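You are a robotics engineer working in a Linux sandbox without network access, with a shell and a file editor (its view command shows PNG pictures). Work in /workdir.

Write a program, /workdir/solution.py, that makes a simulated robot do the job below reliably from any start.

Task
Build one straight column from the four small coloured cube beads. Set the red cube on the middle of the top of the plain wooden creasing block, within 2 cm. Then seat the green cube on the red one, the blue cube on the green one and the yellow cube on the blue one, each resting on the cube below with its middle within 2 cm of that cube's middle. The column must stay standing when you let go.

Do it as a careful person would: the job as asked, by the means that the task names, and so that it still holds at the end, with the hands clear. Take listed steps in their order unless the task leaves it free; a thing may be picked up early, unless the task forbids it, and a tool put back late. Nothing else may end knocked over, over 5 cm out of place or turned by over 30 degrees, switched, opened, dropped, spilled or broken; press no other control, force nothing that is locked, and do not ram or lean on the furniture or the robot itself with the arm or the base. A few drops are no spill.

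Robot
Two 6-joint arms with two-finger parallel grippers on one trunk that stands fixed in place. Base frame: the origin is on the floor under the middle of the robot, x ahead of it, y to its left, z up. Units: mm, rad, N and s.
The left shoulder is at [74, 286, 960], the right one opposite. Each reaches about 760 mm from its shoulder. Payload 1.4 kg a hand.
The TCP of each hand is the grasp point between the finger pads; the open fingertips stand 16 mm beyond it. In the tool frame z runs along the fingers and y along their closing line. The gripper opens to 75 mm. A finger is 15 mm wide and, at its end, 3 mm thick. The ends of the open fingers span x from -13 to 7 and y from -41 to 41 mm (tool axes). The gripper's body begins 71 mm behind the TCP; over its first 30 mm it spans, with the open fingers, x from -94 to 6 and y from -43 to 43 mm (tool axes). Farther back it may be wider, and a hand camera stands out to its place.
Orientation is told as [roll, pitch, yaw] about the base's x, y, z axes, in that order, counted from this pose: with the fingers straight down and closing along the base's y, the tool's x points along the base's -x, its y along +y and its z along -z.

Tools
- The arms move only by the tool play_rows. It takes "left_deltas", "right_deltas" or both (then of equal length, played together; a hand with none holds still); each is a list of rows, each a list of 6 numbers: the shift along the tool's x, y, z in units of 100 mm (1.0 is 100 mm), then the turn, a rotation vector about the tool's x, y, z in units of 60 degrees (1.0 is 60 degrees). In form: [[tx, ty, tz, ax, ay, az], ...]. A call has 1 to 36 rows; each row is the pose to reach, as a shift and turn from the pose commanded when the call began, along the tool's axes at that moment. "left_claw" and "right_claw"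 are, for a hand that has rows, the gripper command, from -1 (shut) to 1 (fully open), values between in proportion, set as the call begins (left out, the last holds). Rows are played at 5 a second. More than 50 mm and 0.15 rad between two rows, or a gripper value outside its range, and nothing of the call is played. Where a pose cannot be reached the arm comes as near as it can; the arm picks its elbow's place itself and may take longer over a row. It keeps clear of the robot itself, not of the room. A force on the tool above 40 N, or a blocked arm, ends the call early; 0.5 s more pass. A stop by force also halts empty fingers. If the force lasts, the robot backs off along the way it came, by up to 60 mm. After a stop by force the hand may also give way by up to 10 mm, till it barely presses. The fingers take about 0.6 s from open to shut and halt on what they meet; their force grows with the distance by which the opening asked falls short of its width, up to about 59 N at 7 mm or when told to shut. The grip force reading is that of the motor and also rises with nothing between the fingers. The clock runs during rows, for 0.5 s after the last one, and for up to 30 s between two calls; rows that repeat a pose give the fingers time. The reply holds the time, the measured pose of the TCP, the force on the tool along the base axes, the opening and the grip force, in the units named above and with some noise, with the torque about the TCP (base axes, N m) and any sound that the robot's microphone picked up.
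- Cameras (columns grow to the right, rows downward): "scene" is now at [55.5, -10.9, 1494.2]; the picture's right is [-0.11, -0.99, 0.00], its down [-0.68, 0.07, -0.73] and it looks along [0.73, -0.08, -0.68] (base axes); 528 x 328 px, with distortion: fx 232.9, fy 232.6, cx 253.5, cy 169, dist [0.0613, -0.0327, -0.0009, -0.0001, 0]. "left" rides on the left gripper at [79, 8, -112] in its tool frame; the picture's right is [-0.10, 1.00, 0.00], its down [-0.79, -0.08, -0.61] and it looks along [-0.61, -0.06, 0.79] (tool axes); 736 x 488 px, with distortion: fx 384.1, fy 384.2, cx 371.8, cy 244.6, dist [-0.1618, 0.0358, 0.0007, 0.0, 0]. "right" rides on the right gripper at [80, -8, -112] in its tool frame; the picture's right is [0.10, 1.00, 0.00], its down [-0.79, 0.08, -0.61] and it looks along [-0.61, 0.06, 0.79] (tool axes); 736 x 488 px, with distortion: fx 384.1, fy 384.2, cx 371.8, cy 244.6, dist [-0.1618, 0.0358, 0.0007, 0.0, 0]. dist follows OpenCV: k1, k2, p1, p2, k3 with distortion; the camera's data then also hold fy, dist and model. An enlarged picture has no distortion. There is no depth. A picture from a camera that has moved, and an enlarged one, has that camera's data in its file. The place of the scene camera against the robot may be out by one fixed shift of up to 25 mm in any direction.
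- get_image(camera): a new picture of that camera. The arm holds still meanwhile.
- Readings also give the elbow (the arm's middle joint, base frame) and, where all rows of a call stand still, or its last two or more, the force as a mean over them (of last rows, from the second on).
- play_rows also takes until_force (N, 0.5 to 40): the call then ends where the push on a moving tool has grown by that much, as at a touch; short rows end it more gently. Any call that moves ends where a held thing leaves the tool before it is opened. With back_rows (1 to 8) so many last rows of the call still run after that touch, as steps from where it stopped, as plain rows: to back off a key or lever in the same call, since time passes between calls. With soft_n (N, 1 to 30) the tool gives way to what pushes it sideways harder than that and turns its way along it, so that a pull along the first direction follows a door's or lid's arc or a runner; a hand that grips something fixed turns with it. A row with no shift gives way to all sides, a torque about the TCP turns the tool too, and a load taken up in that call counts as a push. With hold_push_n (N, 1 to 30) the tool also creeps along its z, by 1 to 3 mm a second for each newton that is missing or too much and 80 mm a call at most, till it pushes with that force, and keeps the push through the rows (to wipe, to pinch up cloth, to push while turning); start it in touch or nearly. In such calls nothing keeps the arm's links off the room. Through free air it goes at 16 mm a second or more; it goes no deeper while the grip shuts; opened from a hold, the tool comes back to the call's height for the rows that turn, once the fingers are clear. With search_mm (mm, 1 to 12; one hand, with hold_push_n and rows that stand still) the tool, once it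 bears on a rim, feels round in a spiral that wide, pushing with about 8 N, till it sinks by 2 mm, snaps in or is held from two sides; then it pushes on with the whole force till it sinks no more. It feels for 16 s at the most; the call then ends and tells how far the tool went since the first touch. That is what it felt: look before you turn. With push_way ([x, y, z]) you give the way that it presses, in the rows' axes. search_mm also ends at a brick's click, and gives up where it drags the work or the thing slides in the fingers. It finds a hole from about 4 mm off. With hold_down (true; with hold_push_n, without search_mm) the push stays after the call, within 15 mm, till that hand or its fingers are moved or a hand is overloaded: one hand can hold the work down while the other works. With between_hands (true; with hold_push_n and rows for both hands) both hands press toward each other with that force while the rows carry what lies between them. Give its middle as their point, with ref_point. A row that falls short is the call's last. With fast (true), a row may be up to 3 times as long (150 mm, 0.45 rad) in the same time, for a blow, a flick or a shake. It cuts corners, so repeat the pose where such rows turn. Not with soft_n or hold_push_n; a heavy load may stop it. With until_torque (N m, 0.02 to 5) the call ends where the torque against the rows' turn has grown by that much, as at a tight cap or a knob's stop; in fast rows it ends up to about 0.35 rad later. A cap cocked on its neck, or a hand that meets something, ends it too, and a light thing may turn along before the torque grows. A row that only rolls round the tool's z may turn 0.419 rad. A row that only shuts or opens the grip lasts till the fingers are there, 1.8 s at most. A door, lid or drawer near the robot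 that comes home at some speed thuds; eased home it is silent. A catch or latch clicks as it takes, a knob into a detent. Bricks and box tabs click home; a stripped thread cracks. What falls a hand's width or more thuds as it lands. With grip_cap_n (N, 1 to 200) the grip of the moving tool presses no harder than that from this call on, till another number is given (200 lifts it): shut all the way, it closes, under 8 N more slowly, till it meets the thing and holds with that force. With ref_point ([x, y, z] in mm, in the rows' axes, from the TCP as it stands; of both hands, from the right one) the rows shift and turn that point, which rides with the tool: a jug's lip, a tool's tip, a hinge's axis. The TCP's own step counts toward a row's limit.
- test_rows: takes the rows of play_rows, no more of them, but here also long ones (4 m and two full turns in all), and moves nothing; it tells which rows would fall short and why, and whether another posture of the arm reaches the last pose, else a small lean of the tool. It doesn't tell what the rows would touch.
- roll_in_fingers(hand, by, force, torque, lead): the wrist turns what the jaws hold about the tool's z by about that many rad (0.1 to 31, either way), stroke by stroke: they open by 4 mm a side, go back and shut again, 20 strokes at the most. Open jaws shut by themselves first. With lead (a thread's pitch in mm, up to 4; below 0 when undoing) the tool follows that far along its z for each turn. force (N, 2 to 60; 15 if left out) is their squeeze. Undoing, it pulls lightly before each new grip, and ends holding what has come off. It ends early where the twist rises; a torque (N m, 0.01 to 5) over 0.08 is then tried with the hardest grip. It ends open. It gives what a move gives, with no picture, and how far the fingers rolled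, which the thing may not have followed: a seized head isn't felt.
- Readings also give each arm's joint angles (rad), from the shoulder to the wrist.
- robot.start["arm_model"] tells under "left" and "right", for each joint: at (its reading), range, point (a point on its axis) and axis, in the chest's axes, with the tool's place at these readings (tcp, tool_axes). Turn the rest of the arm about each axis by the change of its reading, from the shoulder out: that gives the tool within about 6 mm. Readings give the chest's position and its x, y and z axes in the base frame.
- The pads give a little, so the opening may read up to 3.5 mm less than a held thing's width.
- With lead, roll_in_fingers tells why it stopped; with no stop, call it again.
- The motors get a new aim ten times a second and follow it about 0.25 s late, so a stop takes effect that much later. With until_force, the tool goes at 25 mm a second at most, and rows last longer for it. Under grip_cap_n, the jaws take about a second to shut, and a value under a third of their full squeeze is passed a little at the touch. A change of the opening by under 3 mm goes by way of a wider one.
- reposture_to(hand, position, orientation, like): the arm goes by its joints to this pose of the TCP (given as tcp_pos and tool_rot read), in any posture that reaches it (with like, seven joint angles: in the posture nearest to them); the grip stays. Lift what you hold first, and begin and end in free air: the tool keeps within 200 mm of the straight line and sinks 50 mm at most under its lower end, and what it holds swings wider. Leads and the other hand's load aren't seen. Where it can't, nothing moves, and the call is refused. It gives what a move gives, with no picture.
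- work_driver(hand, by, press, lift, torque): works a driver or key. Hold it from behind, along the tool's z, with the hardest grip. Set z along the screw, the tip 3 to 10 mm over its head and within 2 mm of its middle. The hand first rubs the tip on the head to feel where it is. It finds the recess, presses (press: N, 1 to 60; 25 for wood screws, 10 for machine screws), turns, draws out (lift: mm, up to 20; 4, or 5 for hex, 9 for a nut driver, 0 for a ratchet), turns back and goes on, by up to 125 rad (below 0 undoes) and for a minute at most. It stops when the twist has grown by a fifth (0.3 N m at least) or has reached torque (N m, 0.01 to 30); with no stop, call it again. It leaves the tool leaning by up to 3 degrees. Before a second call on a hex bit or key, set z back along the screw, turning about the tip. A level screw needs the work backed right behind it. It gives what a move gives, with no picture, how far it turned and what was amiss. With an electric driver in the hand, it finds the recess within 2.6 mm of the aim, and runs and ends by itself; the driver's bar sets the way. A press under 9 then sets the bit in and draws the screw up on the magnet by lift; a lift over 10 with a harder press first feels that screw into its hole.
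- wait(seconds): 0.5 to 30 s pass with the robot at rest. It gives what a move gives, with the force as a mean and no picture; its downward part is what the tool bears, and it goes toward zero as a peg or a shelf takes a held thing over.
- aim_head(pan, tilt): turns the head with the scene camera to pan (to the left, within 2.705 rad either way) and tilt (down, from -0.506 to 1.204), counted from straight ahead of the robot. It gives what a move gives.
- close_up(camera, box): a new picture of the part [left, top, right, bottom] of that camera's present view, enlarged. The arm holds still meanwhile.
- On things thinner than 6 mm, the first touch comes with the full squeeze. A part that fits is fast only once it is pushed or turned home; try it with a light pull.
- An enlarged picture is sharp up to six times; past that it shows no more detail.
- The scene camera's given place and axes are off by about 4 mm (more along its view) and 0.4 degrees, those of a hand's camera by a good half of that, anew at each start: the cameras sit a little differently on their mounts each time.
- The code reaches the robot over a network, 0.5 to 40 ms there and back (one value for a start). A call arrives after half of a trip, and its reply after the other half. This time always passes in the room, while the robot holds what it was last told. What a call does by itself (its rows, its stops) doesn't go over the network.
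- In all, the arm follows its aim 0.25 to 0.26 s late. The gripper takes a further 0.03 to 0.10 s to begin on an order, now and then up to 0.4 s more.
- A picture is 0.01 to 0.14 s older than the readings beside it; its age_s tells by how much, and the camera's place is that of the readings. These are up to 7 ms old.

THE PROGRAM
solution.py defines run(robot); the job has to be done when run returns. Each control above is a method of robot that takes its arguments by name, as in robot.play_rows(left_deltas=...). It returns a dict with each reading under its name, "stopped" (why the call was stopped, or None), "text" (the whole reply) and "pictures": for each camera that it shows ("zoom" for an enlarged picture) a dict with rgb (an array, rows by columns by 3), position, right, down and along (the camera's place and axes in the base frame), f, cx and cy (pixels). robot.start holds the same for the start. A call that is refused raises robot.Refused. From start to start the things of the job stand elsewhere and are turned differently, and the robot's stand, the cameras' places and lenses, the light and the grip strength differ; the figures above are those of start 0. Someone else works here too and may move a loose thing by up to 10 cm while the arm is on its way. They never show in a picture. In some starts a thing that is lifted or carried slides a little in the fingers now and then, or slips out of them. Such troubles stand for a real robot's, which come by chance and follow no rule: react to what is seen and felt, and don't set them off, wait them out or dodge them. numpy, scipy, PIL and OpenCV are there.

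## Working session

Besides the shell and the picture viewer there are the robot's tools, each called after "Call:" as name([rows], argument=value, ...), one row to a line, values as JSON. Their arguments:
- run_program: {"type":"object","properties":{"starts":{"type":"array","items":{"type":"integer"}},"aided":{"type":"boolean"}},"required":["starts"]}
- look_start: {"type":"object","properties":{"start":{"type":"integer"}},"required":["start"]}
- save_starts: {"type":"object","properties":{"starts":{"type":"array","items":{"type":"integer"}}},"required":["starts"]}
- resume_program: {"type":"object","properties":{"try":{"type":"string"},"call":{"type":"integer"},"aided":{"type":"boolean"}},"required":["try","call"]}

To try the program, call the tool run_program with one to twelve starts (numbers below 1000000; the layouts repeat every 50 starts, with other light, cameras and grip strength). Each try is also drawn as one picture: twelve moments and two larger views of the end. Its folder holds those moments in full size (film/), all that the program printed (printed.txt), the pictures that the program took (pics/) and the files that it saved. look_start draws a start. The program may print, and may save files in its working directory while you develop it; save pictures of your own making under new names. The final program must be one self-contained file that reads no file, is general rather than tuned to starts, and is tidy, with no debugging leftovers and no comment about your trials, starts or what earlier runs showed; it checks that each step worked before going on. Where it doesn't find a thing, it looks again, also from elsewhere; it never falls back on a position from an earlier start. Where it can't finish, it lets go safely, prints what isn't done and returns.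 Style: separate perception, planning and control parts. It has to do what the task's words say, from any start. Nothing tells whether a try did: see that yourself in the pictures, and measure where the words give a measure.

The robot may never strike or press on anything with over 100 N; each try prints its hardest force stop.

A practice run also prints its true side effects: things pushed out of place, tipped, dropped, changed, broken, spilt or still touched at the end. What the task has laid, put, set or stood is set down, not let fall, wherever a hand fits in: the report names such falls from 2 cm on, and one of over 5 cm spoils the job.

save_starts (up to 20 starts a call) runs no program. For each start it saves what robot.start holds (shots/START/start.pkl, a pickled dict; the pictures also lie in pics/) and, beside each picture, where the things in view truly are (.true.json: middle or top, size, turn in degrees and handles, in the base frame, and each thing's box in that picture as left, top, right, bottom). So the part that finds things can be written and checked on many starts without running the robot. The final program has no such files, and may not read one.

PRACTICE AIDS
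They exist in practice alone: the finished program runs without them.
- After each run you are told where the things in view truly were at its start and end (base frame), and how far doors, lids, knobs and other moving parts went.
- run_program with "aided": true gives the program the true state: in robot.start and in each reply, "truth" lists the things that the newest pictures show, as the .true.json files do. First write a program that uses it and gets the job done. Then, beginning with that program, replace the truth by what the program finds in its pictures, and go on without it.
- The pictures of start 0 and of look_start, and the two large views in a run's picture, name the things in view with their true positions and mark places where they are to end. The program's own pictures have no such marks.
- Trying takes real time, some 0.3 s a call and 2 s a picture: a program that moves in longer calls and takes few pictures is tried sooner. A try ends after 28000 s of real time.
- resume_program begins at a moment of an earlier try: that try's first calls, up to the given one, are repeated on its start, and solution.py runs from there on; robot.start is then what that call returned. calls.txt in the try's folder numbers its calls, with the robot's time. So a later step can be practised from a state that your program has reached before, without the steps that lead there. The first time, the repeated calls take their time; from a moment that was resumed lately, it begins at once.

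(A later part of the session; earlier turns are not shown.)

```bash
cd /workdir; ls; wc -l src/*.py; cat src/a_head.py src/b_fit.py
```

```text
dev
pics
runs
shots
solution.py
src
start0
  165 src/a_head.py
  175 src/b_fit.py
  310 src/c_find.py
  199 src/d_plan.py
  496 src/e_control.py
 1345 total
"""Stack the red, green, blue and yellow beads on the middle of the creasing block.

Perception  finds the beads, the block and the obstacles with the scene camera, and
            measures poses close up by fitting solid models to hand camera pictures.
Planning    chooses the hand, its heading and its lean for each carry.
Control     steers by the hand camera, because the arms are soft and their readings coarse.

Lengths are in mm and angles in rad. A pose is a 4 x 4 matrix. A hand is told by its grip
frame: the tool's axes, set midway between the lowest corners of the two fingers.
"""
from collections import namedtuple

import cv2
import numpy as np
from scipy import ndimage
from scipy.spatial import ConvexHull, cKDTree
from scipy.spatial.transform import Rotation

ORDER = ("red", "green", "blue", "yellow")
SIDES = ("left", "right")
BEAD_SIZE = 12.0
BLOCK_HEIGHT = 24.0
DESK_HEIGHT = 740.0
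WORK_AREA = np.array([(x, y, DESK_HEIGHT) for x in (230.0, 830.0) for y in (-450.0, 390.0)])
FULL_GAP = 75.0
WORKING_GAP = 30.0
FINGERTIP = np.array([6.0, 0.0, 16.0])      # the origin of the grip frame, seen from the TCP
FINGERS_DOWN = np.diag([-1.0, 1.0, -1.0])
UP = np.array([0.0, 0.0, 1.0])


# ============================================================================= geometry

def pose(rotation=None, position=(0.0, 0.0, 0.0)):
    matrix = np.eye(4)
    if rotation is not None:
        matrix[:3, :3] = rotation
    matrix[:3, 3] = position
    return matrix


def inverse(frame):
    return pose(frame[:3, :3].T, -frame[:3, :3].T @ frame[:3, 3])


def carry(frame, points):
    return np.asarray(points, float) @ frame[:3, :3].T + frame[:3, 3]


def shifted(frame, shift):
    return pose(frame[:3, :3], frame[:3, 3] + shift)


def stacked(frame, height):
    """The same pose, moved along its own z."""
    return shifted(frame, height * frame[:3, 2])


def turn(vector):
    return Rotation.from_rotvec(vector).as_matrix()


def turn_vector(rotation):
    return Rotation.from_matrix(rotation).as_rotvec()


def angle_between(first, second):
    return np.arccos(np.clip((np.sum(first[:3, :3] * second[:3, :3]) - 1) / 2, -1.0, 1.0))


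def blend(start, end, part):
    swing = turn_vector(end[:3, :3] @ start[:3, :3].T)
    return pose(turn(part * swing) @ start[:3, :3], start[:3, 3] + part * (end[:3, 3] - start[:3, 3]))


def upright(position, heading):
    return pose(turn(UP * heading), position)


def heading_of(frame):
    return np.arctan2(frame[1, 0], frame[0, 0])


def leaning(lean):
    """The axes of a hand that points down and, by that angle, ahead."""
    return turn([0.0, -lean, 0.0]) @ FINGERS_DOWN


def lean_of(grip):
    """How far a hand points ahead, away from the side of its camera."""
    return np.arctan2(-grip[2, 0], -grip[2, 2])


def wrapped(angle, period=2 * np.pi):
    return (angle + period / 2) % period - period / 2


def unit(vector):
    return vector / np.linalg.norm(vector, axis=-1, keepdims=True)


class Solid:
    """A body of convex parts, kept as its edges and the normals of the two faces along each."""

    def __init__(self, *parts):
        ends, faces = [], []
        for hull in map(ConvexHull, parts):
            normals = hull.equations[:, :3]
            for index, (corners, neighbours) in enumerate(zip(hull.simplices, hull.neighbors)):
                for k, other in enumerate(neighbours):
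                    if other > index and normals[index] @ normals[other] < 0.9999:
                        ends.append(hull.points[np.delete(corners, k)])
                        faces.append(normals[[index, other]])
        self.parts = [np.array(part, float) for part in parts]
        self.points = np.vstack(self.parts)
        self.ends = np.array(ends)
        self.faces = np.array(faces)
        self.sharp = (self.faces[:, 0] * self.faces[:, 1]).sum(axis=1) < 0.8

    def edges_seen_from(self, eye, outline_only):
        """The ends of the edges that show, and for each a direction out of the body."""
        front = np.einsum("efk,ek->ef", self.faces, eye - self.ends[:, 0]) > 0
        outline = front[:, 0] != front[:, 1]
        seen = outline if outline_only else outline | (front[:, 0] & self.sharp)
        return self.ends[seen], self.faces[seen].sum(axis=1)

    def skin(self, spacing=3.0):
        """Points spread along all edges."""
        counts = np.linalg.norm(self.ends[:, 1] - self.ends[:, 0], axis=1) // spacing + 2
        return np.vstack([np.linspace(a, b, int(n)) for (a, b), n in zip(self.ends, counts)])


def bead_solid(radius=2.0, chamfer=1.2):
    """A cube with rounded upright edges and a chamfer round its top and its bottom."""
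    half = BEAD_SIZE / 2
    points = []
    for quarter, centre in enumerate([(1, 1), (-1, 1), (-1, -1), (1, -1)]):
        for angle in (quarter + np.linspace(0, 1, 5)) * np.pi / 2:
            for arc, height in ((radius, half - chamfer), (radius - chamfer, half)):
                x, y = np.multiply(centre, half - radius) + arc * np.array([np.cos(angle), np.sin(angle)])
                points += [(x, y, height), (x, y, -height)]
    return Solid(points)


def block_solid():
    """A bar along x with one sloping flank; the origin is the middle of its flat top."""
    profile = [(20.8, -24.0), (-10.7, -24.0), (-12.5, -23.3), (-13.2, -21.5), (-13.2, -4.5),
               (-12.85, -2.8), (-11.9, -1.3), (-10.4, -0.35), (-8.7, 0.0), (8.7, 0.0),
               (10.3, -0.3), (11.8, -1.2), (12.8, -2.7), (20.8, -21.5)]
    return Solid([(x, y, z) for x in (-42.5, 42.5) for y, z in profile])


def fingers_solid(gap):
    """The ends of the two fingers, in the grip frame."""
    finger = np.array([(0, 0, 0), (0, 2.6, -0.4), (-11.2, 0, 0), (-11.2, 2.6, -0.4),
                       (0, 0, -40), (0, 9.7, -40), (-52, 0, -40), (-52, 9.7, -40)])
    return Solid(*[(finger + [0, gap / 2, 0]) * [1, side, 1] for side in (-1, 1)])


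BEAD = bead_solid()
BEAD_LIES = [BEAD, Solid(BEAD.points[:, [2, 1, 0]]), Solid(BEAD.points[:, [0, 2, 1]])]
DISTANT_BEAD = bead_solid(1.4, 0.01)
BLOCK = block_solid()




# =========================================================================== perception

def camera_pose(picture):
    axes = np.column_stack([picture["right"], picture["down"], picture["along"]])
    return pose(Rotation.from_matrix(axes).as_matrix(), picture["position"])


def lens_matrix(picture):
    return np.array([[picture["f"], 0.0, picture["cx"]],
                     [0.0, picture.get("fy", picture["f"]), picture["cy"]],
                     [0.0, 0.0, 1.0]])


class View:
    """A picture without distortion, and the pose of the camera that took it."""

    def __init__(self, picture):
        self.camera = camera_pose(picture)
        self.focal = picture["f"]
        self.centre = np.array([picture["cx"], picture["cy"]])
        rgb = picture["rgb"]
        if np.any(picture.get("dist", 0)):
            rgb = cv2.undistort(rgb, lens_matrix(picture), np.asarray(picture["dist"], float))
        self.rgb = rgb.astype(np.float32)
        self.size = np.array(rgb.shape[1::-1])
        self.scores = {}
        self.tones = 16.0 * np.sqrt(self.rgb)

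    @property
    def eye(self):
        return self.camera[:3, 3]

    def project(self, points):
        local = carry(inverse(self.camera), points)
        return self.focal * local[..., :2] / np.maximum(local[..., 2:], 1.0) + self.centre

    def ray(self, pixels):
        flat = (np.asarray(pixels, float) - self.centre) / self.focal
        local = np.concatenate([flat, np.ones_like(flat[..., :1])], axis=-1)
        return unit(local) @ self.camera[:3, :3].T

    def at_height(self, pixels, height):
        ray = self.ray(pixels)
        return self.eye + ray * (height - self.eye[2]) / np.minimum(ray[..., 2:], -1e-3)

    def scale_at(self, point):
        """Pixels for each mm, at that point."""
        return self.focal / max((point - self.eye) @ self.camera[:3, 2], 1.0)

    def holds(self, pixels, margin=0):
        return np.all((pixels >= margin) & (pixels <= self.size - 1 - margin), axis=-1)

    def silhouette(self, solid, frame, grow=0.0):
        """Mask of a solid at a pose, grown by so many mm."""
        mask = np.zeros(self.size[::-1], np.uint8)
        width = int(np.clip(2 * grow * self.scale_at(frame[:3, 3]), 1, 200))
        for part in solid.parts:
            pixels = np.clip(self.project(carry(frame, part)), -1e4, 1e4).astype(np.float32)
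            hull = np.round(cv2.convexHull(pixels)).astype(np.int32)
            cv2.fillConvexPoly(mask, hull, 1)
            cv2.polylines(mask, [hull], True, 1, width)
        return mask > 0

    def score(self, colour):
        """An image that is above zero where the picture has that colour."""
        if not self.scores:
            self.scores = colour_scores(self.rgb)
        return self.scores[colour]


def colour_levels(rgb, blur=0.8):
    """Red over green, green over blue and the brightness of red, all as logarithms."""
    level = np.log(cv2.GaussianBlur(rgb, (0, 0), blur) + 12.0)
    return level[..., 0] - level[..., 1], level[..., 1] - level[..., 2], level[..., 0]


def colour_scores(rgb):
    """Colour classes from ratios between the channels, which shade and exposure leave alone."""
    warm, golden, bright = colour_levels(rgb)
    desk = np.minimum.reduce([warm - 0.15, 1.1 * warm - golden, golden - 0.2 * warm])
    usual = desk > min(0.0, np.percentile(desk[::8, ::8], 95))
    tan = golden - 0.75 * warm
    yellow = golden - 2.0 * np.abs(warm) - 0.33
    return {"red": np.minimum(0.7 * warm - golden - 0.22, warm - 0.22),
            "green": np.minimum(-warm - 0.08, golden - 0.08),
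            "blue": np.minimum(-golden - 0.14, 0.1 - 1.2 * golden - warm),
            "yellow": yellow,
            "wood": np.minimum.reduce([tan - np.median(tan[usual]) - 0.09, warm, golden - 0.12, 0.15 - yellow]),
            "dark": 0.3 * (np.median(bright[usual]) - bright - 0.6),
            "desk": desk}


# Glare washes colours out: the lowest scores that still count as a bead's colour from afar.
PALEST = {"red": -0.035, "green": 0.0, "blue": -0.04, "yellow": -0.1}
Fit = namedtuple("Fit", "solid pose support")


def edge_samples(view, solid, frame, outline_only, spacing, hidden):
    """Points along the edges that show, their pixels, and the outward normals in the picture."""
    ends, outward = solid.edges_seen_from(carry(inverse(frame), view.eye), outline_only)
    ends = carry(frame, ends)
    span = np.diff(view.project(ends), axis=1)[:, 0]
    length = np.linalg.norm(span, axis=1)
    counts = np.minimum(np.round(length / spacing), 60).astype(int)
    edge = np.repeat(np.arange(len(ends)), counts)
    part = (np.arange(len(edge)) - np.repeat(np.cumsum(counts) - counts, counts) + 0.5) / counts[edge]
    points = ends[edge, 0] + part[:, None] * (ends[edge, 1] - ends[edge, 0])
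    pixels = view.project(points)
    normals = span[edge, ::-1] * [1, -1] / length[edge, None]
    beside = view.project(points + 0.1 * outward[edge] @ frame[:3, :3].T) - pixels
    normals *= np.where((beside * normals).sum(axis=1) < 0, -1, 1)[:, None]
    keep = view.holds(pixels, 3)
    if hidden is not None:
        keep[keep] = ~hidden[pixels[keep, 1].astype(int), pixels[keep, 0].astype(int)]
    return points[keep], pixels[keep], normals[keep]


def find_steps(image, pixels, normals, reach, spacing):
    """For each sample, the offset along its normal to the likeliest step in the image, and its strength.

    In a colour score only a fall counts as a step, in a colour picture any change.
    """
    offsets = np.arange(-np.ceil(reach) - 2, np.ceil(reach) + 3)
    beside = np.linspace(-0.4, 0.4, 3) * spacing
    grid = (pixels[:, None, None] + offsets[None, :, None, None] * normals[:, None, None]
            + beside[None, None, :, None] * (normals[:, ::-1] * [1, -1])[:, None, None])
    grid = grid.reshape(len(pixels), -1, 2).astype(np.float32)
    values = cv2.remap(image, grid, None, cv2.INTER_LINEAR, borderMode=cv2.BORDER_REPLICATE)
    profile = values.reshape(len(pixels), len(offsets), len(beside), -1).mean(axis=2)
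    slope = ndimage.gaussian_filter1d(profile, 0.9, axis=1, order=1, mode="nearest")
    strength = np.maximum(-slope[..., 0], 0) if image.ndim == 2 else np.linalg.norm(slope, axis=2)
    before, here, after = strength[:, :-2], strength[:, 1:-1], strength[:, 2:]
    peaks = np.where((here > before) & (here >= after), here, 0)
    best = (peaks * np.exp(-(offsets[1:-1] / reach) ** 2)).argmax(axis=1)
    pick = np.arange(len(pixels)), best
    bend = np.minimum(before[pick] - 2 * here[pick] + after[pick], -1e-9)
    return offsets[best + 1] + np.clip(0.5 * (before[pick] - after[pick]) / bend, -0.5, 0.5), peaks[pick]


def fit_edges(view, solid, frame, prior, spread, reaches, colour=None, hidden=None):
    """Move a pose until the solid's edges lie on steps in the picture.

    With a colour, the outline is fitted to that colour's border, else all edges to the picture.
    prior and spread (shift, then turn, along the base axes) tell what is known beforehand.
    """
    if colour:
        image, faint = np.clip(view.score(colour), -0.15, 0.15), 0.015
    else:
        image, faint = view.tones, 2.0
    spacing = np.clip(0.7 * view.scale_at(frame[:3, 3]), 3.0, 9.0)
    support = 0.0
    for reach in reaches:
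        points, pixels, normals = edge_samples(view, solid, frame, bool(colour), spacing, hidden)
        if len(points) < 6:
            return Fit(solid, frame, 0.0)
        offsets, strength = find_steps(image, pixels, normals, reach, spacing)
        trust = strength ** 2 / (strength ** 2 + faint ** 2)
        gradient = np.stack([((view.project(points + 0.01 * axis) - pixels) * normals).sum(axis=1)
                             for axis in np.eye(3)], axis=1) / 0.01
        jacobian = np.hstack([gradient, np.cross(points - frame[:3, 3], gradient)])
        drift = np.r_[prior[:3, 3] - frame[:3, 3], turn_vector(prior[:3, :3] @ frame[:3, :3].T)]
        stiffness = np.asarray(spread, float) ** -2
        noise = max(0.3 * reach, 0.8)
        step = np.zeros(6)
        for tolerance in (4 * noise, 2 * noise, noise, noise):
            weight = trust / (1 + ((offsets - jacobian @ step) / tolerance) ** 2) / (2 * noise) ** 2
            step = np.linalg.solve(jacobian.T @ (weight[:, None] * jacobian) + np.diag(stiffness),
                                   jacobian.T @ (weight * offsets) + stiffness * drift)
        frame = pose(turn(step[3:]) @ frame[:3, :3], frame[:3, 3] + step[:3])
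        support = float(np.mean(trust * np.exp(-0.5 * ((offsets - jacobian @ step) / (1.5 * noise)) ** 2)))
    return Fit(solid, frame, support)
```

```bash
cd /workdir; cat src/c_find.py
```

```text
def slide_onto_colour(view, solid, frame, colour, hidden, reach):
    """Shift a pose across the line of sight, by up to reach mm, to where that colour fills its outline."""
    shrink = 4
    inside = cv2.resize(view.silhouette(solid, frame).astype(np.float32), None, fx=1 / shrink, fy=1 / shrink)
    if inside.sum() < 4:
        return frame
    scale = view.scale_at(frame[:3, 3])
    rim = cv2.dilate(inside, np.ones((9, 9))) - inside
    evidence = np.clip(view.score(colour), -0.08, 0.08) * ~hidden
    evidence = cv2.resize(evidence.astype(np.float32), inside.shape[::-1], interpolation=cv2.INTER_AREA)
    margin = int(reach * scale / shrink) + 1
    match = cv2.matchTemplate(np.pad(evidence, margin), inside - rim, cv2.TM_CCORR)
    rows, columns = np.indices(match.shape) - margin
    match = (match - match.min()) * (1 - 0.1 * (rows ** 2 + columns ** 2) / margin ** 2)
    best = np.unravel_index(match.argmax(), match.shape)
    return shifted(frame, view.camera[:3, :2] @ [columns[best], rows[best]] * shrink / scale)


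def slide_onto_edges(view, solid, frame, hidden, reach):
    """Shift a pose across the line of sight, by up to reach mm, to where most of its edges lie on steps."""
    scale = view.scale_at(frame[:3, 3])
    _, pixels, normals = edge_samples(view, solid, frame, False, np.clip(0.7 * scale, 3.0, 9.0), hidden)
    if len(pixels) < 6:
        return frame
    stride = max(reach * scale / 20, 1.0)
    shifts = stride * (np.indices((41, 41)).reshape(2, -1).T - 20)
    smooth = cv2.GaussianBlur(view.tones, (0, 0), 0.4 * stride)
    inner, outer = (cv2.remap(smooth, (shifts[:, None] + pixels + side * stride * normals).astype(np.float32),
                              None, cv2.INTER_LINEAR, borderMode=cv2.BORDER_REPLICATE) for side in (-1, 1))
    change = ((outer - inner) ** 2).sum(axis=2)
    best = (change / (change + 200.0)).sum(axis=1).argmax()
    return shifted(frame, view.camera[:3, :2] @ shifts[best] / scale)


def colour_fill(view, fit, colour, hidden, unlit=0.0):
    """The part of a fitted outline that has that colour, or is darker than unlit, so that it may have it."""
    shown = view.silhouette(fit.solid, fit.pose) & ~hidden
    matching = (view.score(colour)[shown] > -0.03) | (view.rgb[shown].max(axis=1) < unlit)
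    return matching.sum() / max(len(matching), 1)


def fit_solid(view, colour, guesses, shift, tilt, swivel, hidden, unlit=0.0):
    """The best fit from several (solid, pose) guesses, each good to about shift, tilt and swivel."""
    spread = [shift, shift, shift, tilt, tilt, swivel]

    def polish(solid, start, guess):
        fit = fit_edges(view, solid, start, guess, spread, [7, 5, 3, 2.5, 2.5], None, hidden)
        credit = min(1.0, 0.25 + 2.0 * colour_fill(view, fit, colour, hidden, unlit))
        return fit._replace(support=fit.support * credit), guess

    tries = []
    for solid, guess in guesses:
        slid = slide_onto_colour(view, solid, guess, colour, hidden, 3 * shift)
        outlined = fit_edges(view, solid, slid, guess, spread, [22, 14, 8, 5], colour, hidden).pose
        starts = guess, slid, outlined, slide_onto_edges(view, solid, guess, hidden, 5.0)
        tries += [polish(solid, start, guess) for start in starts]
    # A fit may have caught a chamfer's edge for the outline, so it is tried nearer and farther too.
    fit, guess = max(tries, key=lambda attempt: attempt[0].support)
    for part in (-0.05, -0.025, 0.025, 0.05):
        start = shifted(fit.pose, part * (fit.pose[:3, 3] - view.eye))
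        tries.append(polish(fit.solid, slide_onto_edges(view, fit.solid, start, hidden, 2.0), guess))
    return max((fit for fit, _ in tries), key=lambda fit: fit.support)


def refit(view, colour, known, hidden, play, axis):
    """Fit a thing where it was, turned by about play at most; failing that, try it turned about an axis.

    The hand may shade it so deeply that its colour does not show.
    """
    fit = fit_solid(view, colour, [(known.solid, known.pose)], 2.5, play, play, hidden, unlit=45.0)
    if fit.support > 0.75:
        return fit
    guesses = [(shape, pose(turn(angle * axis) @ known.pose[:3, :3], fit.pose[:3, 3]))
               for shape in shapes_of(colour) for angle in (0.0, -0.35, 0.35)]
    other = fit_solid(view, colour, guesses, 4.0, 3.5 * play, 0.15, hidden, unlit=45.0)
    return other if other.support > fit.support + 0.1 else fit


def shapes_of(colour):
    return [BLOCK] if colour == "wood" else BEAD_LIES


def well_supported(fit):
    """Whether enough of a fit's edges show; a bead may be partly hidden."""
    return fit.support > (0.6 if fit.solid is BLOCK else 0.3)


def fit_fingertips(view, grip, gap):
    """Where the fingers really show, given the grip frame that the camera's data suggest."""
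    fingers = fingers_solid(gap)
    spread = [4.0, 4.0, 4.0, 0.002, 0.002, 0.002]
    rough = fit_edges(view, fingers, grip, grip, spread, [50, 30, 15, 8, 5], "dark")
    hidden = np.zeros(view.size[::-1], bool)
    hidden[int(view.project(carry(rough.pose, [0, 0, -22]))[1]):] = True
    return fit_edges(view, fingers, rough.pose, grip, spread, [5, 4, 3, 2.5, 2.5], None, hidden)


def stitch(pictures, focal=900.0):
    """Join enlarged pictures of a camera at rest into one picture."""
    spans = focal * np.array([[(np.array(corner) - [p["cx"], p["cy"]]) / p["f"]
                               for corner in ((0, 0), np.array(p["rgb"].shape[1::-1]) - 1)] for p in pictures])
    low, high = spans[:, 0].min(axis=0), spans[:, 1].max(axis=0)
    size = tuple((high - low).astype(int))
    rgb = np.zeros((size[1], size[0], 3), np.uint8)
    for picture in pictures:
        k = focal / picture["f"]
        warp = np.array([[k, 0, -low[0] - k * picture["cx"]], [0, k, -low[1] - k * picture["cy"]]])
        cv2.warpAffine(picture["rgb"], warp, size, dst=rgb, borderMode=cv2.BORDER_TRANSPARENT)
    return dict(pictures[0], rgb=rgb, f=focal, cx=-low[0], cy=-low[1])


def in_work_area(point, margin=40.0):
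    low, high = WORK_AREA.min(axis=0) - margin, WORK_AREA.max(axis=0) + margin
    return bool(np.all((point[:2] > low[:2]) & (point[:2] < high[:2])))


def spot_beads(view, colour):
    """The patches that could be the bead of that colour, as (quality, pixel)."""
    tinted = view.score(colour) > PALEST[colour]
    coloured = cv2.morphologyEx(tinted.astype(np.uint8), cv2.MORPH_OPEN, np.ones((4, 4)))
    coloured = cv2.dilate(coloured, np.ones((3, 3))) & tinted
    count, labels, stats, centres = cv2.connectedComponentsWithStats(coloured)
    ground = ((view.score("desk") > -0.15) | (view.score("wood") > 0)) & (view.score("dark") < 0.05)
    found = []
    for index in range(1, count):
        point = view.at_height(centres[index], DESK_HEIGHT + BEAD_SIZE / 2)
        side = BEAD_SIZE * view.scale_at(point)
        fill = stats[index, 4] / (side ** 2 * np.abs(view.ray(centres[index])).sum())
        sized = 0.15 < fill < 1.8 and stats[index, 2:4].max() < 2.2 * side
        if not (sized and in_work_area(point) and view.holds(centres[index], side)):
            continue
        patch = (labels == index).astype(np.uint8)
        near, far = (cv2.dilate(patch, np.ones((int(k * side) | 1,) * 2)) > 0 for k in (0.6, 1.6))
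        contrast = view.score(colour)[patch > 0].mean() - np.median(view.score(colour)[far & ~near])
        quality = min(fill, 1 / fill) * min(contrast / 0.25, 1.0) ** 2 * ground[far & ~near].mean() ** 2
        found.append((quality, centres[index]))
    return found


def fit_on_plane(view, solid, starts, reaches):
    """The best of several fits in which the solid stays upright and at its height."""
    spread = [5.0, 5.0, 0.01, 1e-4, 1e-4, 0.2]
    return max((fit_edges(view, solid, start, start, spread, reaches) for start in starts),
               key=lambda fit: fit.support)


def settle_bead(view, pixel, height):
    """The pose of a distant bead that shows at that pixel and has its middle at that height."""
    point = view.at_height(pixel, height)
    starts = [upright(point, heading) for heading in np.radians(np.arange(0, 90, 15))]
    return fit_on_plane(view, DISTANT_BEAD, starts, [2.5, 2, 1.5]).pose


def find_block(view, cell=2.0):
    """The pose of the creasing block, or None: the best bar of wood colour, then fitted by its edges."""
    low, high = WORK_AREA.min(axis=0), WORK_AREA.max(axis=0)
    grid = np.stack(np.meshgrid(np.arange(low[0], high[0], cell), np.arange(low[1], high[1], cell),
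                                [DESK_HEIGHT + BLOCK_HEIGHT / 2], indexing="ij"), axis=-1)[:, :, 0]
    wood = cv2.remap(np.clip(view.score("wood") / 0.05, -1, 1), view.project(grid).astype(np.float32),
                     None, cv2.INTER_LINEAR)
    x, y = np.meshgrid(*[np.arange(-60, 61, cell)] * 2, indexing="ij")
    headings = np.radians(np.arange(0, 180, 10))
    answers = []
    for heading in headings:
        along, across = x * np.cos(heading) + y * np.sin(heading), y * np.cos(heading) - x * np.sin(heading)
        beyond = np.maximum(np.abs(along) - 43, np.abs(across) - 17)
        bar, rim = beyond < 0, (beyond > 4) & (beyond < 14)
        answers.append(cv2.filter2D(wood, -1, bar / bar.sum() - rim / rim.sum()))
    answers = np.array(answers)
    best, best_merit = None, 0.0
    for _ in range(3):
        k, i, j = np.unravel_index(answers.argmax(), answers.shape)
        starts = [upright(grid[i, j], headings[k] + flip) @ pose(None, [along, -3.0, BLOCK_HEIGHT / 2])
                  for flip in (0, np.pi) for along in range(-15, 16, 5)]
        fit = fit_on_plane(view, BLOCK, starts, [7, 5, 3, 2, 2])
        merit = fit.support * answers[k, i, j]
        if merit > max(best_merit, 0.5):
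            best, best_merit = fit.pose, merit
        answers[:, np.linalg.norm(grid - grid[i, j], axis=-1) < 40] = 0
    return best


def split_desk(view):
    """Masks of the bare desk top, which is smooth and of the desk's colour, and of what stands on it."""
    warm, golden, bright = colour_levels(view.rgb, 1.0)
    channels = np.dstack([warm, golden, 0.35 * bright])
    slope = np.sqrt((cv2.Sobel(channels, -1, 1, 0) ** 2 + cv2.Sobel(channels, -1, 0, 1) ** 2).sum(axis=2)) / 8
    smooth = cv2.morphologyEx((slope < 0.04).astype(np.uint8), cv2.MORPH_OPEN, np.ones((3, 3)))
    count, labels, stats, _ = cv2.connectedComponentsWithStats(smooth, connectivity=4)
    panels = [labels == index for index in range(1, count) if stats[index, 4] > 15000]
    panels = [panel for panel in panels if (view.score("desk")[panel] > 0).mean() > 0.5]
    brightest = max((np.median(bright[panel]) for panel in panels), default=0.0)
    bare, top = np.zeros_like(smooth), np.zeros_like(smooth)
    for panel in panels:
        if np.median(bright[panel]) > brightest - 0.6:
            bare[panel] = 1
            cv2.fillConvexPoly(top, cv2.convexHull(cv2.findNonZero(panel.astype(np.uint8))), 1)
    clutter = cv2.morphologyEx(1 - bare, cv2.MORPH_OPEN, cv2.getStructuringElement(cv2.MORPH_ELLIPSE, (13, 13)))
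    top = cv2.morphologyEx(top, cv2.MORPH_CLOSE, np.ones((21, 21)))
    return (top > 0) & (clutter == 0), (cv2.erode(top, np.ones((7, 7))) > 0) & (clutter > 0)


def ink_pad(view):
    """Mask of the open ink pad, which is told by its wide red cushion in a dark case."""
    wide = np.ones((31, 31))
    red = (view.score("red") > 0).astype(np.uint8)
    case = cv2.morphologyEx(cv2.dilate(red | (view.score("dark") > 0), np.ones((9, 9))), cv2.MORPH_OPEN, wide)
    labels = cv2.connectedComponents(case)[1]
    return np.isin(labels, labels[cv2.erode(red, wide) > 0])


def map_desk(view, known=(), cell=5.0):
    """Points that fill all that may stand on the desk besides the known things, and points on bare desk.

    Seen from one place, a thing may reach as high as its outline lets it; the ink pad is known to be flat.
    """
    bare, clutter = split_desk(view)
    flat = ink_pad(view)
    unknown = clutter & ~flat
    for solid, frame in known:
        unknown &= ~view.silhouette(solid, frame, grow=7.0)
    unknown = cv2.morphologyEx(unknown.astype(np.uint8), cv2.MORPH_OPEN, np.ones((7, 7))) > 0
    low, high = WORK_AREA.min(axis=0) - 40, WORK_AREA.max(axis=0) + 40
    heights = np.arange(0, 125, cell)
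    grid = np.stack(np.meshgrid(np.arange(low[0], high[0], cell), np.arange(low[1], high[1], cell),
                                DESK_HEIGHT + heights, indexing="ij"), axis=-1)
    pixels = np.round(view.project(grid)).astype(int)
    column, row = np.moveaxis(np.clip(pixels, 0, view.size - 1), -1, 0)
    shown = view.holds(pixels[:, :, :1])
    # A thing may be wider than its foot, so the outline is widened before it is followed upward.
    outline = unknown | ~(bare | clutter)
    widened = cv2.dilate(outline.astype(np.uint8), np.ones((7, 7))) > 0
    founded = (cv2.dilate(unknown.astype(np.uint8), np.ones((7, 7))) > 0)[row, column][:, :, :1]
    filled = founded & np.logical_and.accumulate(widened[row, column], axis=2) & outline[row, column]
    filled |= np.logical_and.accumulate(flat[row, column], axis=2) & (heights < 16.0)
    return grid[filled & shown], grid[:, :, 0][(bare[row, column] & shown)[:, :, 0]]


def resting_height(view, pixel, block):
    """How high the middle of a loose bead lies: on the block or on the desk."""
    height = block[2, 3] + BEAD_SIZE / 2
    along, across, _ = np.abs(carry(inverse(block), view.at_height(pixel, height)))
    return height if along < 43.0 and across < 11.0 else DESK_HEIGHT + BEAD_SIZE / 2


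def find_column(view, block, patches, most):
    """The poses of the beads, so many at most, that stand in their order on the middle of the block.

    Only the top bead shows well from above; those under it count as standing unless they show elsewhere.
    """
    column = []
    for level, colour in enumerate(ORDER[:most]):
        place = stacked(block, (level + 0.5) * BEAD_SIZE)[:3, 3]
        for quality, pixel in sorted(patches[colour], key=lambda patch: -patch[0]):
            point = view.at_height(pixel, place[2])
            if quality > 0.3 and np.linalg.norm(point - place) < 13.0:
                column = [pose(block[:3, :3], point - UP * BEAD_SIZE * k) for k in range(level, -1, -1)]
                break
        if any(quality > 0.5 for quality, _ in patches[colour]):
            break
    return column


def likeliest(view, patches, doubted):
    """The pixel of the best patch, or None; a place where the bead was sought in vain counts less."""
    best, best_quality = None, 0.3
    for quality, pixel in patches:
        point = view.at_height(pixel, DESK_HEIGHT + BEAD_SIZE / 2)
        quality *= 0.75 ** sum(np.linalg.norm(point[:2] - place[:2]) < 15.0 for place in doubted)
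        if quality > best_quality:
            best, best_quality = pixel, quality
    return best


class Scene:
    """The block, the column on it, the loose beads and all else on the desk, from a distant view."""

    def __init__(self, view, block, most, doubted):
        self.block = block
        patches = {colour: spot_beads(view, colour) for colour in ORDER}
        self.column = find_column(view, block, patches, most)
        self.loose = {}
        for colour in ORDER[len(self.column):]:
            self.add_bead(view, colour, likeliest(view, patches[colour], doubted[colour]))
        beads = self.column + list(self.loose.values())
        self.clutter, _ = map_desk(view, [(BLOCK, block)] + [(BEAD, bead) for bead in beads])

    def add_bead(self, view, colour, pixel):
        if pixel is not None:
            self.loose[colour] = settle_bead(view, pixel, resting_height(view, pixel, self.block))
        return self.loose.get(colour)

    def seat(self):
        """Where the next bead of the column belongs."""
        return stacked(self.column[-1], BEAD_SIZE) if self.column else stacked(self.block, BEAD_SIZE / 2)

    def in_the_way(self):
        """The colours of the beads that lie where the next one belongs."""
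        seat = self.seat()[:3, 3]
        return [colour for colour, bead in self.loose.items() if colour != ORDER[len(self.column)]
                and np.linalg.norm(bead[:2, 3] - seat[:2]) < 28.0 and bead[2, 3] > seat[2] - BEAD_SIZE / 2]

    def obstacles(self, without, with_block=True):
        """A search tree of points on everything but the bead of that colour."""
        bodies = [(BEAD, bead) for colour, bead in self.loose.items() if colour != without]
        if with_block:
            bodies += [(BLOCK, self.block)] + [(BEAD, bead) for bead in self.column]
        return cKDTree(np.vstack([self.clutter] + [carry(frame, solid.skin()) for solid, frame in bodies]))
```

```bash
cd /workdir; cat src/d_plan.py
```

```text
# ============================================================================= planning

class Arm:
    """The kinematics of one arm, from the robot's own description of it."""

    JOINTS = [0, 1, 3, 4, 5, 6]

    def __init__(self, start, side):
        model = start["arm_model"][side]
        chest = np.array(start["chest position"])
        self.side = side
        self.zero = np.array(model["at"])[self.JOINTS]
        self.limits = np.array(model["range"])[self.JOINTS].T
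        self.pivots = np.array(model["point"])[self.JOINTS] + chest
        self.axes = unit(np.array(model["axis"])[self.JOINTS])
        self.tool = pose(turn(turn_vector(np.array(model["tool_axes"]).T)), np.array(model["tcp"]) + chest)
        self.tip = pose(None, FINGERTIP)                        # the grip frame, seen from the TCP
        shoulder, elbow, wrist, swivel, roll = self.pivots[1:]
        crossing = roll + self.axes[5] * ((swivel - roll) @ self.axes[5])
        self.crossing = carry(inverse(self.tool), crossing)     # where the last two axes meet
        self.last_link = np.linalg.norm(crossing - wrist)
        self.length = np.linalg.norm(elbow - shoulder) + np.linalg.norm(wrist - elbow)
        self.shoulder = np.array([self.distance(shoulder), shoulder[2] - self.pivots[0, 2]])

    def bearing(self, point):
        return np.arctan2(*(point - self.pivots[0])[1::-1])

    def distance(self, points):
        return np.linalg.norm((points - self.pivots[0])[..., :2], axis=-1)

    def wrist(self, grip):
        """How far out and up from the shoulder the wrist is for a grip frame, and the way outward."""
        crossing = carry(grip @ inverse(self.tip), self.crossing) - self.pivots[0]
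        plane = np.array([unit(crossing * [1, 1, 0]), UP])
        return plane @ crossing - self.last_link * unit(plane @ grip[:3, 2]) - self.shoulder, plane[0]

    def spare_reach(self, grip):
        return self.length - np.linalg.norm(self.wrist(grip)[0])

    def elbow_bend(self, grip):
        return 2 * np.arccos(min(1 - self.spare_reach(grip) / self.length, 1.0))

    def drawn_in(self, grip, spare):
        """The grip frame, brought nearer if need be, so that the arm keeps that many mm of reach spare."""
        (out, up), outward = self.wrist(grip)
        return shifted(grip, min(np.sqrt((self.length - spare) ** 2 - up ** 2) - out, 0.0) * outward)

    def forward(self, joints):
        """The grip frames and their Jacobians for rows of joint angles."""
        frames = np.tile(np.eye(4), (len(joints), 1, 1))
        pivots, axes = [], []
        for pivot, axis, angles in zip(self.pivots, self.axes, (joints - self.zero).T):
            pivots.append(frames[:, :3, :3] @ pivot + frames[:, :3, 3])
            axes.append(frames[:, :3, :3] @ axis)
            joint = np.tile(np.eye(4), (len(joints), 1, 1))
            joint[:, :3, :3] = turn(np.outer(angles, axis))
            joint[:, :3, 3] = pivot - joint[:, :3, :3] @ pivot
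            frames = frames @ joint
        frames = frames @ self.tool @ self.tip
        twists = np.concatenate([np.cross(axes, frames[:, :3, 3] - np.array(pivots)), axes], axis=2)
        return frames, twists.transpose(1, 2, 0)

    @staticmethod
    def joint_steps(jacobians, starts, ends):
        """The small changes of the joints that lead from grip frames to others near them."""
        lever = np.array([1, 1, 1, 600.0, 600.0, 600.0])
        swing = turn_vector(ends[:, :3, :3] @ starts[:, :3, :3].transpose(0, 2, 1))
        error = np.hstack([ends[:, :3, 3] - starts[:, :3, 3], swing]) * lever
        weighted = jacobians * lever[:, None]
        back = weighted.transpose(0, 2, 1)
        return np.linalg.solve(back @ weighted + 25.0 * np.eye(6), back @ error[..., None])[..., 0], error

    def shortfall(self, grips):
        """By about how many mm the arm misses each of these grip frames."""
        joints = np.tile([0.0, 0.8, 1.2, 0.6, 1.57, 0.0], (len(grips), 1))
        joints[:, 0] = [self.bearing(grip[:3, 3]) for grip in grips]
        for _ in range(30):
            frames, jacobians = self.forward(joints)
            step, error = self.joint_steps(jacobians, frames, grips)
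            step *= 0.3 / np.maximum(np.abs(step).max(axis=1, keepdims=True), 0.3)
            joints = np.clip(joints + step, self.limits[0] + 0.04, self.limits[1] - 0.04)
        return np.linalg.norm(error, axis=1)


def hand_points():
    """Points on the fingers, the gripper's body, the camera and its line of sight, in the grip frame."""
    points = []
    for depth in np.arange(0, 89, 8):
        for x in np.linspace(0, -11 - 1.02 * depth, 2 + depth // 16):
            points += [(x, side * (WORKING_GAP / 2 + 3 + 0.3 * depth), -depth) for side in (-1, 1)]
    points += [(x, y, z) for x in (-100, -50, 0) for y in (-48, 0, 48) for z in (-90, -130, -170)]
    points += [(x, y, z) for x in (30, 60, 88) for y in (-20, 20) for z in (-115, -145)]
    points += list(np.linspace([10, 0, -17], [64, 0, -110], 6))
    return np.array(points, float)


HAND = hand_points()
HAND_MARGIN = 8.0 + 0.1 * np.linalg.norm(HAND, axis=1)
LEANS = np.radians([20, 25, 30, 35, 40, 45, 49, 52.5])
# Where the left hand stands to look over the desk (x, y, z, heading, lean); the right one mirrors it.
LOOKOUTS = [(340.0, 400.0, 985.0, -0.75, 0.45), (460.0, 220.0, 950.0, -1.3, 0.25),
            (300.0, 200.0, 950.0, -1.3, 0.0), (540.0, 280.0, 940.0, -1.0, 0.45)]
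HOPELESS = 40.0     # a grasp that costs more is out of reach or blocked
Grasp = namedtuple("Grasp", "cost side grip")


def hold(lean):
    """The pose in the grip frame of a bead that is pinched well by a hand of that lean."""
    return inverse(pose(leaning(lean), [-4.5 + 5.7 * lean, 0.0, -3.0]))


def crowding(obstacles, grips):
    """For each grip frame, a cost that grows as the hand comes near anything."""
    points = np.array([carry(grip, HAND) for grip in grips])
    distances = obstacles.query(points, distance_upper_bound=1.5 * HAND_MARGIN.max())[0]
    lack = np.clip(1.0 - distances / (1.5 * HAND_MARGIN), 0.0, 1.0) ** 2
    return 8.0 * lack.max(axis=1) + 0.6 * lack.sum(axis=1)


def skew_cost(skews):
    """Fingers that shut on a bead askew turn it and shift it; from about 30 degrees on it may jam or spring out."""
    return np.interp(np.degrees(np.abs(wrapped(skews, np.pi / 2))), [0, 7.5, 15, 22.5, 30], [0, 0.5, 1.8, 3.6, 10])


def rank_grasps(arm, obstacles, spot, held, skew_weight, offset=np.zeros(3)):
    """The grasps that have a bead, held so, upright at the spot with any heading; the best comes first.

    The offset is how far the arm's readings put the spot from where the obstacles were mapped.
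    """
    skews = np.radians(np.arange(0, 360, 7.5))
    grips = np.array([spot @ upright([0, 0, 0], skew) @ inverse(held) for skew in skews])
    swings = np.abs(wrapped(np.arctan2(-grips[:, 0, 1], grips[:, 1, 1]) - arm.bearing(spot[:3, 3])))
    grips, skews, swings = (values[swings < 1.3] for values in (grips, skews, swings))
    spare = np.array([arm.spare_reach(grip) for grip in grips])
    costs = (skew_weight * skew_cost(skews) + 0.8 * swings ** 2
             + crowding(obstacles, [shifted(grip, -offset) for grip in grips])
             + 0.8 * arm.shortfall(grips)
             + 0.3 * np.maximum(12.0 - spare, 0.0) + 0.05 * np.maximum(40.0 - spare, 0.0))
    return [Grasp(costs[index], arm.side, grips[index]) for index in np.argsort(costs)]


def rank_picks(arms, scene, colour, bead, seat, failed, offset=np.zeros(3)):
    """The grasps to pick a bead with, best first, with a lean that also suits the seat if one is given."""
    near_bead, near_seat = scene.obstacles(colour), scene.obstacles(colour, with_block=False)
    ways = [(arm, lean) for arm in arms for lean in LEANS]
    seating = np.array([0.0 if seat is None else rank_grasps(arm, near_seat, seat, hold(lean), 0.1)[0].cost
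                        for arm, lean in ways])
    picks = []
    for (arm, lean), cost in zip(ways, seating - seating.min()):
        cost += 1.5 * lean + 8.0 * max(lean - LEANS[-2], 0.0)
        for grasp in rank_grasps(arm, near_bead, bead, hold(lean), 1.0, offset):
            repeats = sum(np.exp(-2.0 * angle_between(grasp.grip, other.grip) ** 2)
                          for other in failed if other.side == arm.side)
            picks.append(Grasp(grasp.cost + cost + 0.8 * repeats, arm.side, arm.drawn_in(grasp.grip, 8.0)))
    return sorted(picks, key=lambda pick: pick.cost)


def free_spot(arms, obstacles, bare):
    """A place for a bead among the points of bare desk, far from other things and edges, near both arms."""
    spots = bare[::7]
    surrounded = cKDTree(bare).query_ball_point(spots, 70.0, return_length=True)
    room = np.minimum(obstacles.query(spots + 10 * UP, distance_upper_bound=90.0)[0], 90.0)
    reach = np.max([arm.distance(spots) for arm in arms], axis=0)
    merit = room + 250.0 * surrounded / surrounded.max() - 0.5 * np.maximum(reach, 460.0)
    return upright(spots[merit.argmax()] + UP * BEAD_SIZE / 2, 0.0)


def nearer_place(arm, obstacles, grip, offset):
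    """Where to put a bead back: nearer to a stretched arm, as far as there is room, so that it can turn more."""
    place, limit = grip, crowding(obstacles, [shifted(grip, -offset)])[0] + 1.5
    for spare in (20.0, 35.0, 50.0, 65.0):
        mapped = shifted(arm.drawn_in(grip, spare), -offset)
        if crowding(obstacles, [mapped])[0] > limit or obstacles.query(mapped[:3, 3])[0] < 14.0:
            break
        place = shifted(mapped, offset)
    return place


def vantage(obstacles, grip, height):
    """Where a hand sees its goal well: so high above it and, if there is room, back by more the more it leans."""
    back = 65.0 * lean_of(grip) ** 2 * unit(grip[:3, 0] * [1, 1, 0])
    for part in (1.0, 0.7, 0.4):
        way_in = [shifted(grip, k * part * back + (height - 30.0) * UP) for k in (0.0, 0.5, 1.0)]
        costs = crowding(obstacles, way_in)
        if costs.max() < costs[0] + 1.0:
            return shifted(grip, part * back + height * UP)
    return shifted(grip, height * UP)


def clear_height(obstacles, start, end):
    """The height from which on the hand passes everything on its way between two grip frames."""
    for height in max(start[2, 3], end[2, 3]) + np.arange(0.0, 130.0, 15.0):
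        ends = [shifted(grip, UP * (height - grip[2, 3])) for grip in (start, end)]
        points = np.array([carry(blend(*ends, part), HAND) for part in np.linspace(0, 1, 25)])
        if obstacles.query(points, distance_upper_bound=40.0)[0].min() > 32.0:
            break
    return height
```

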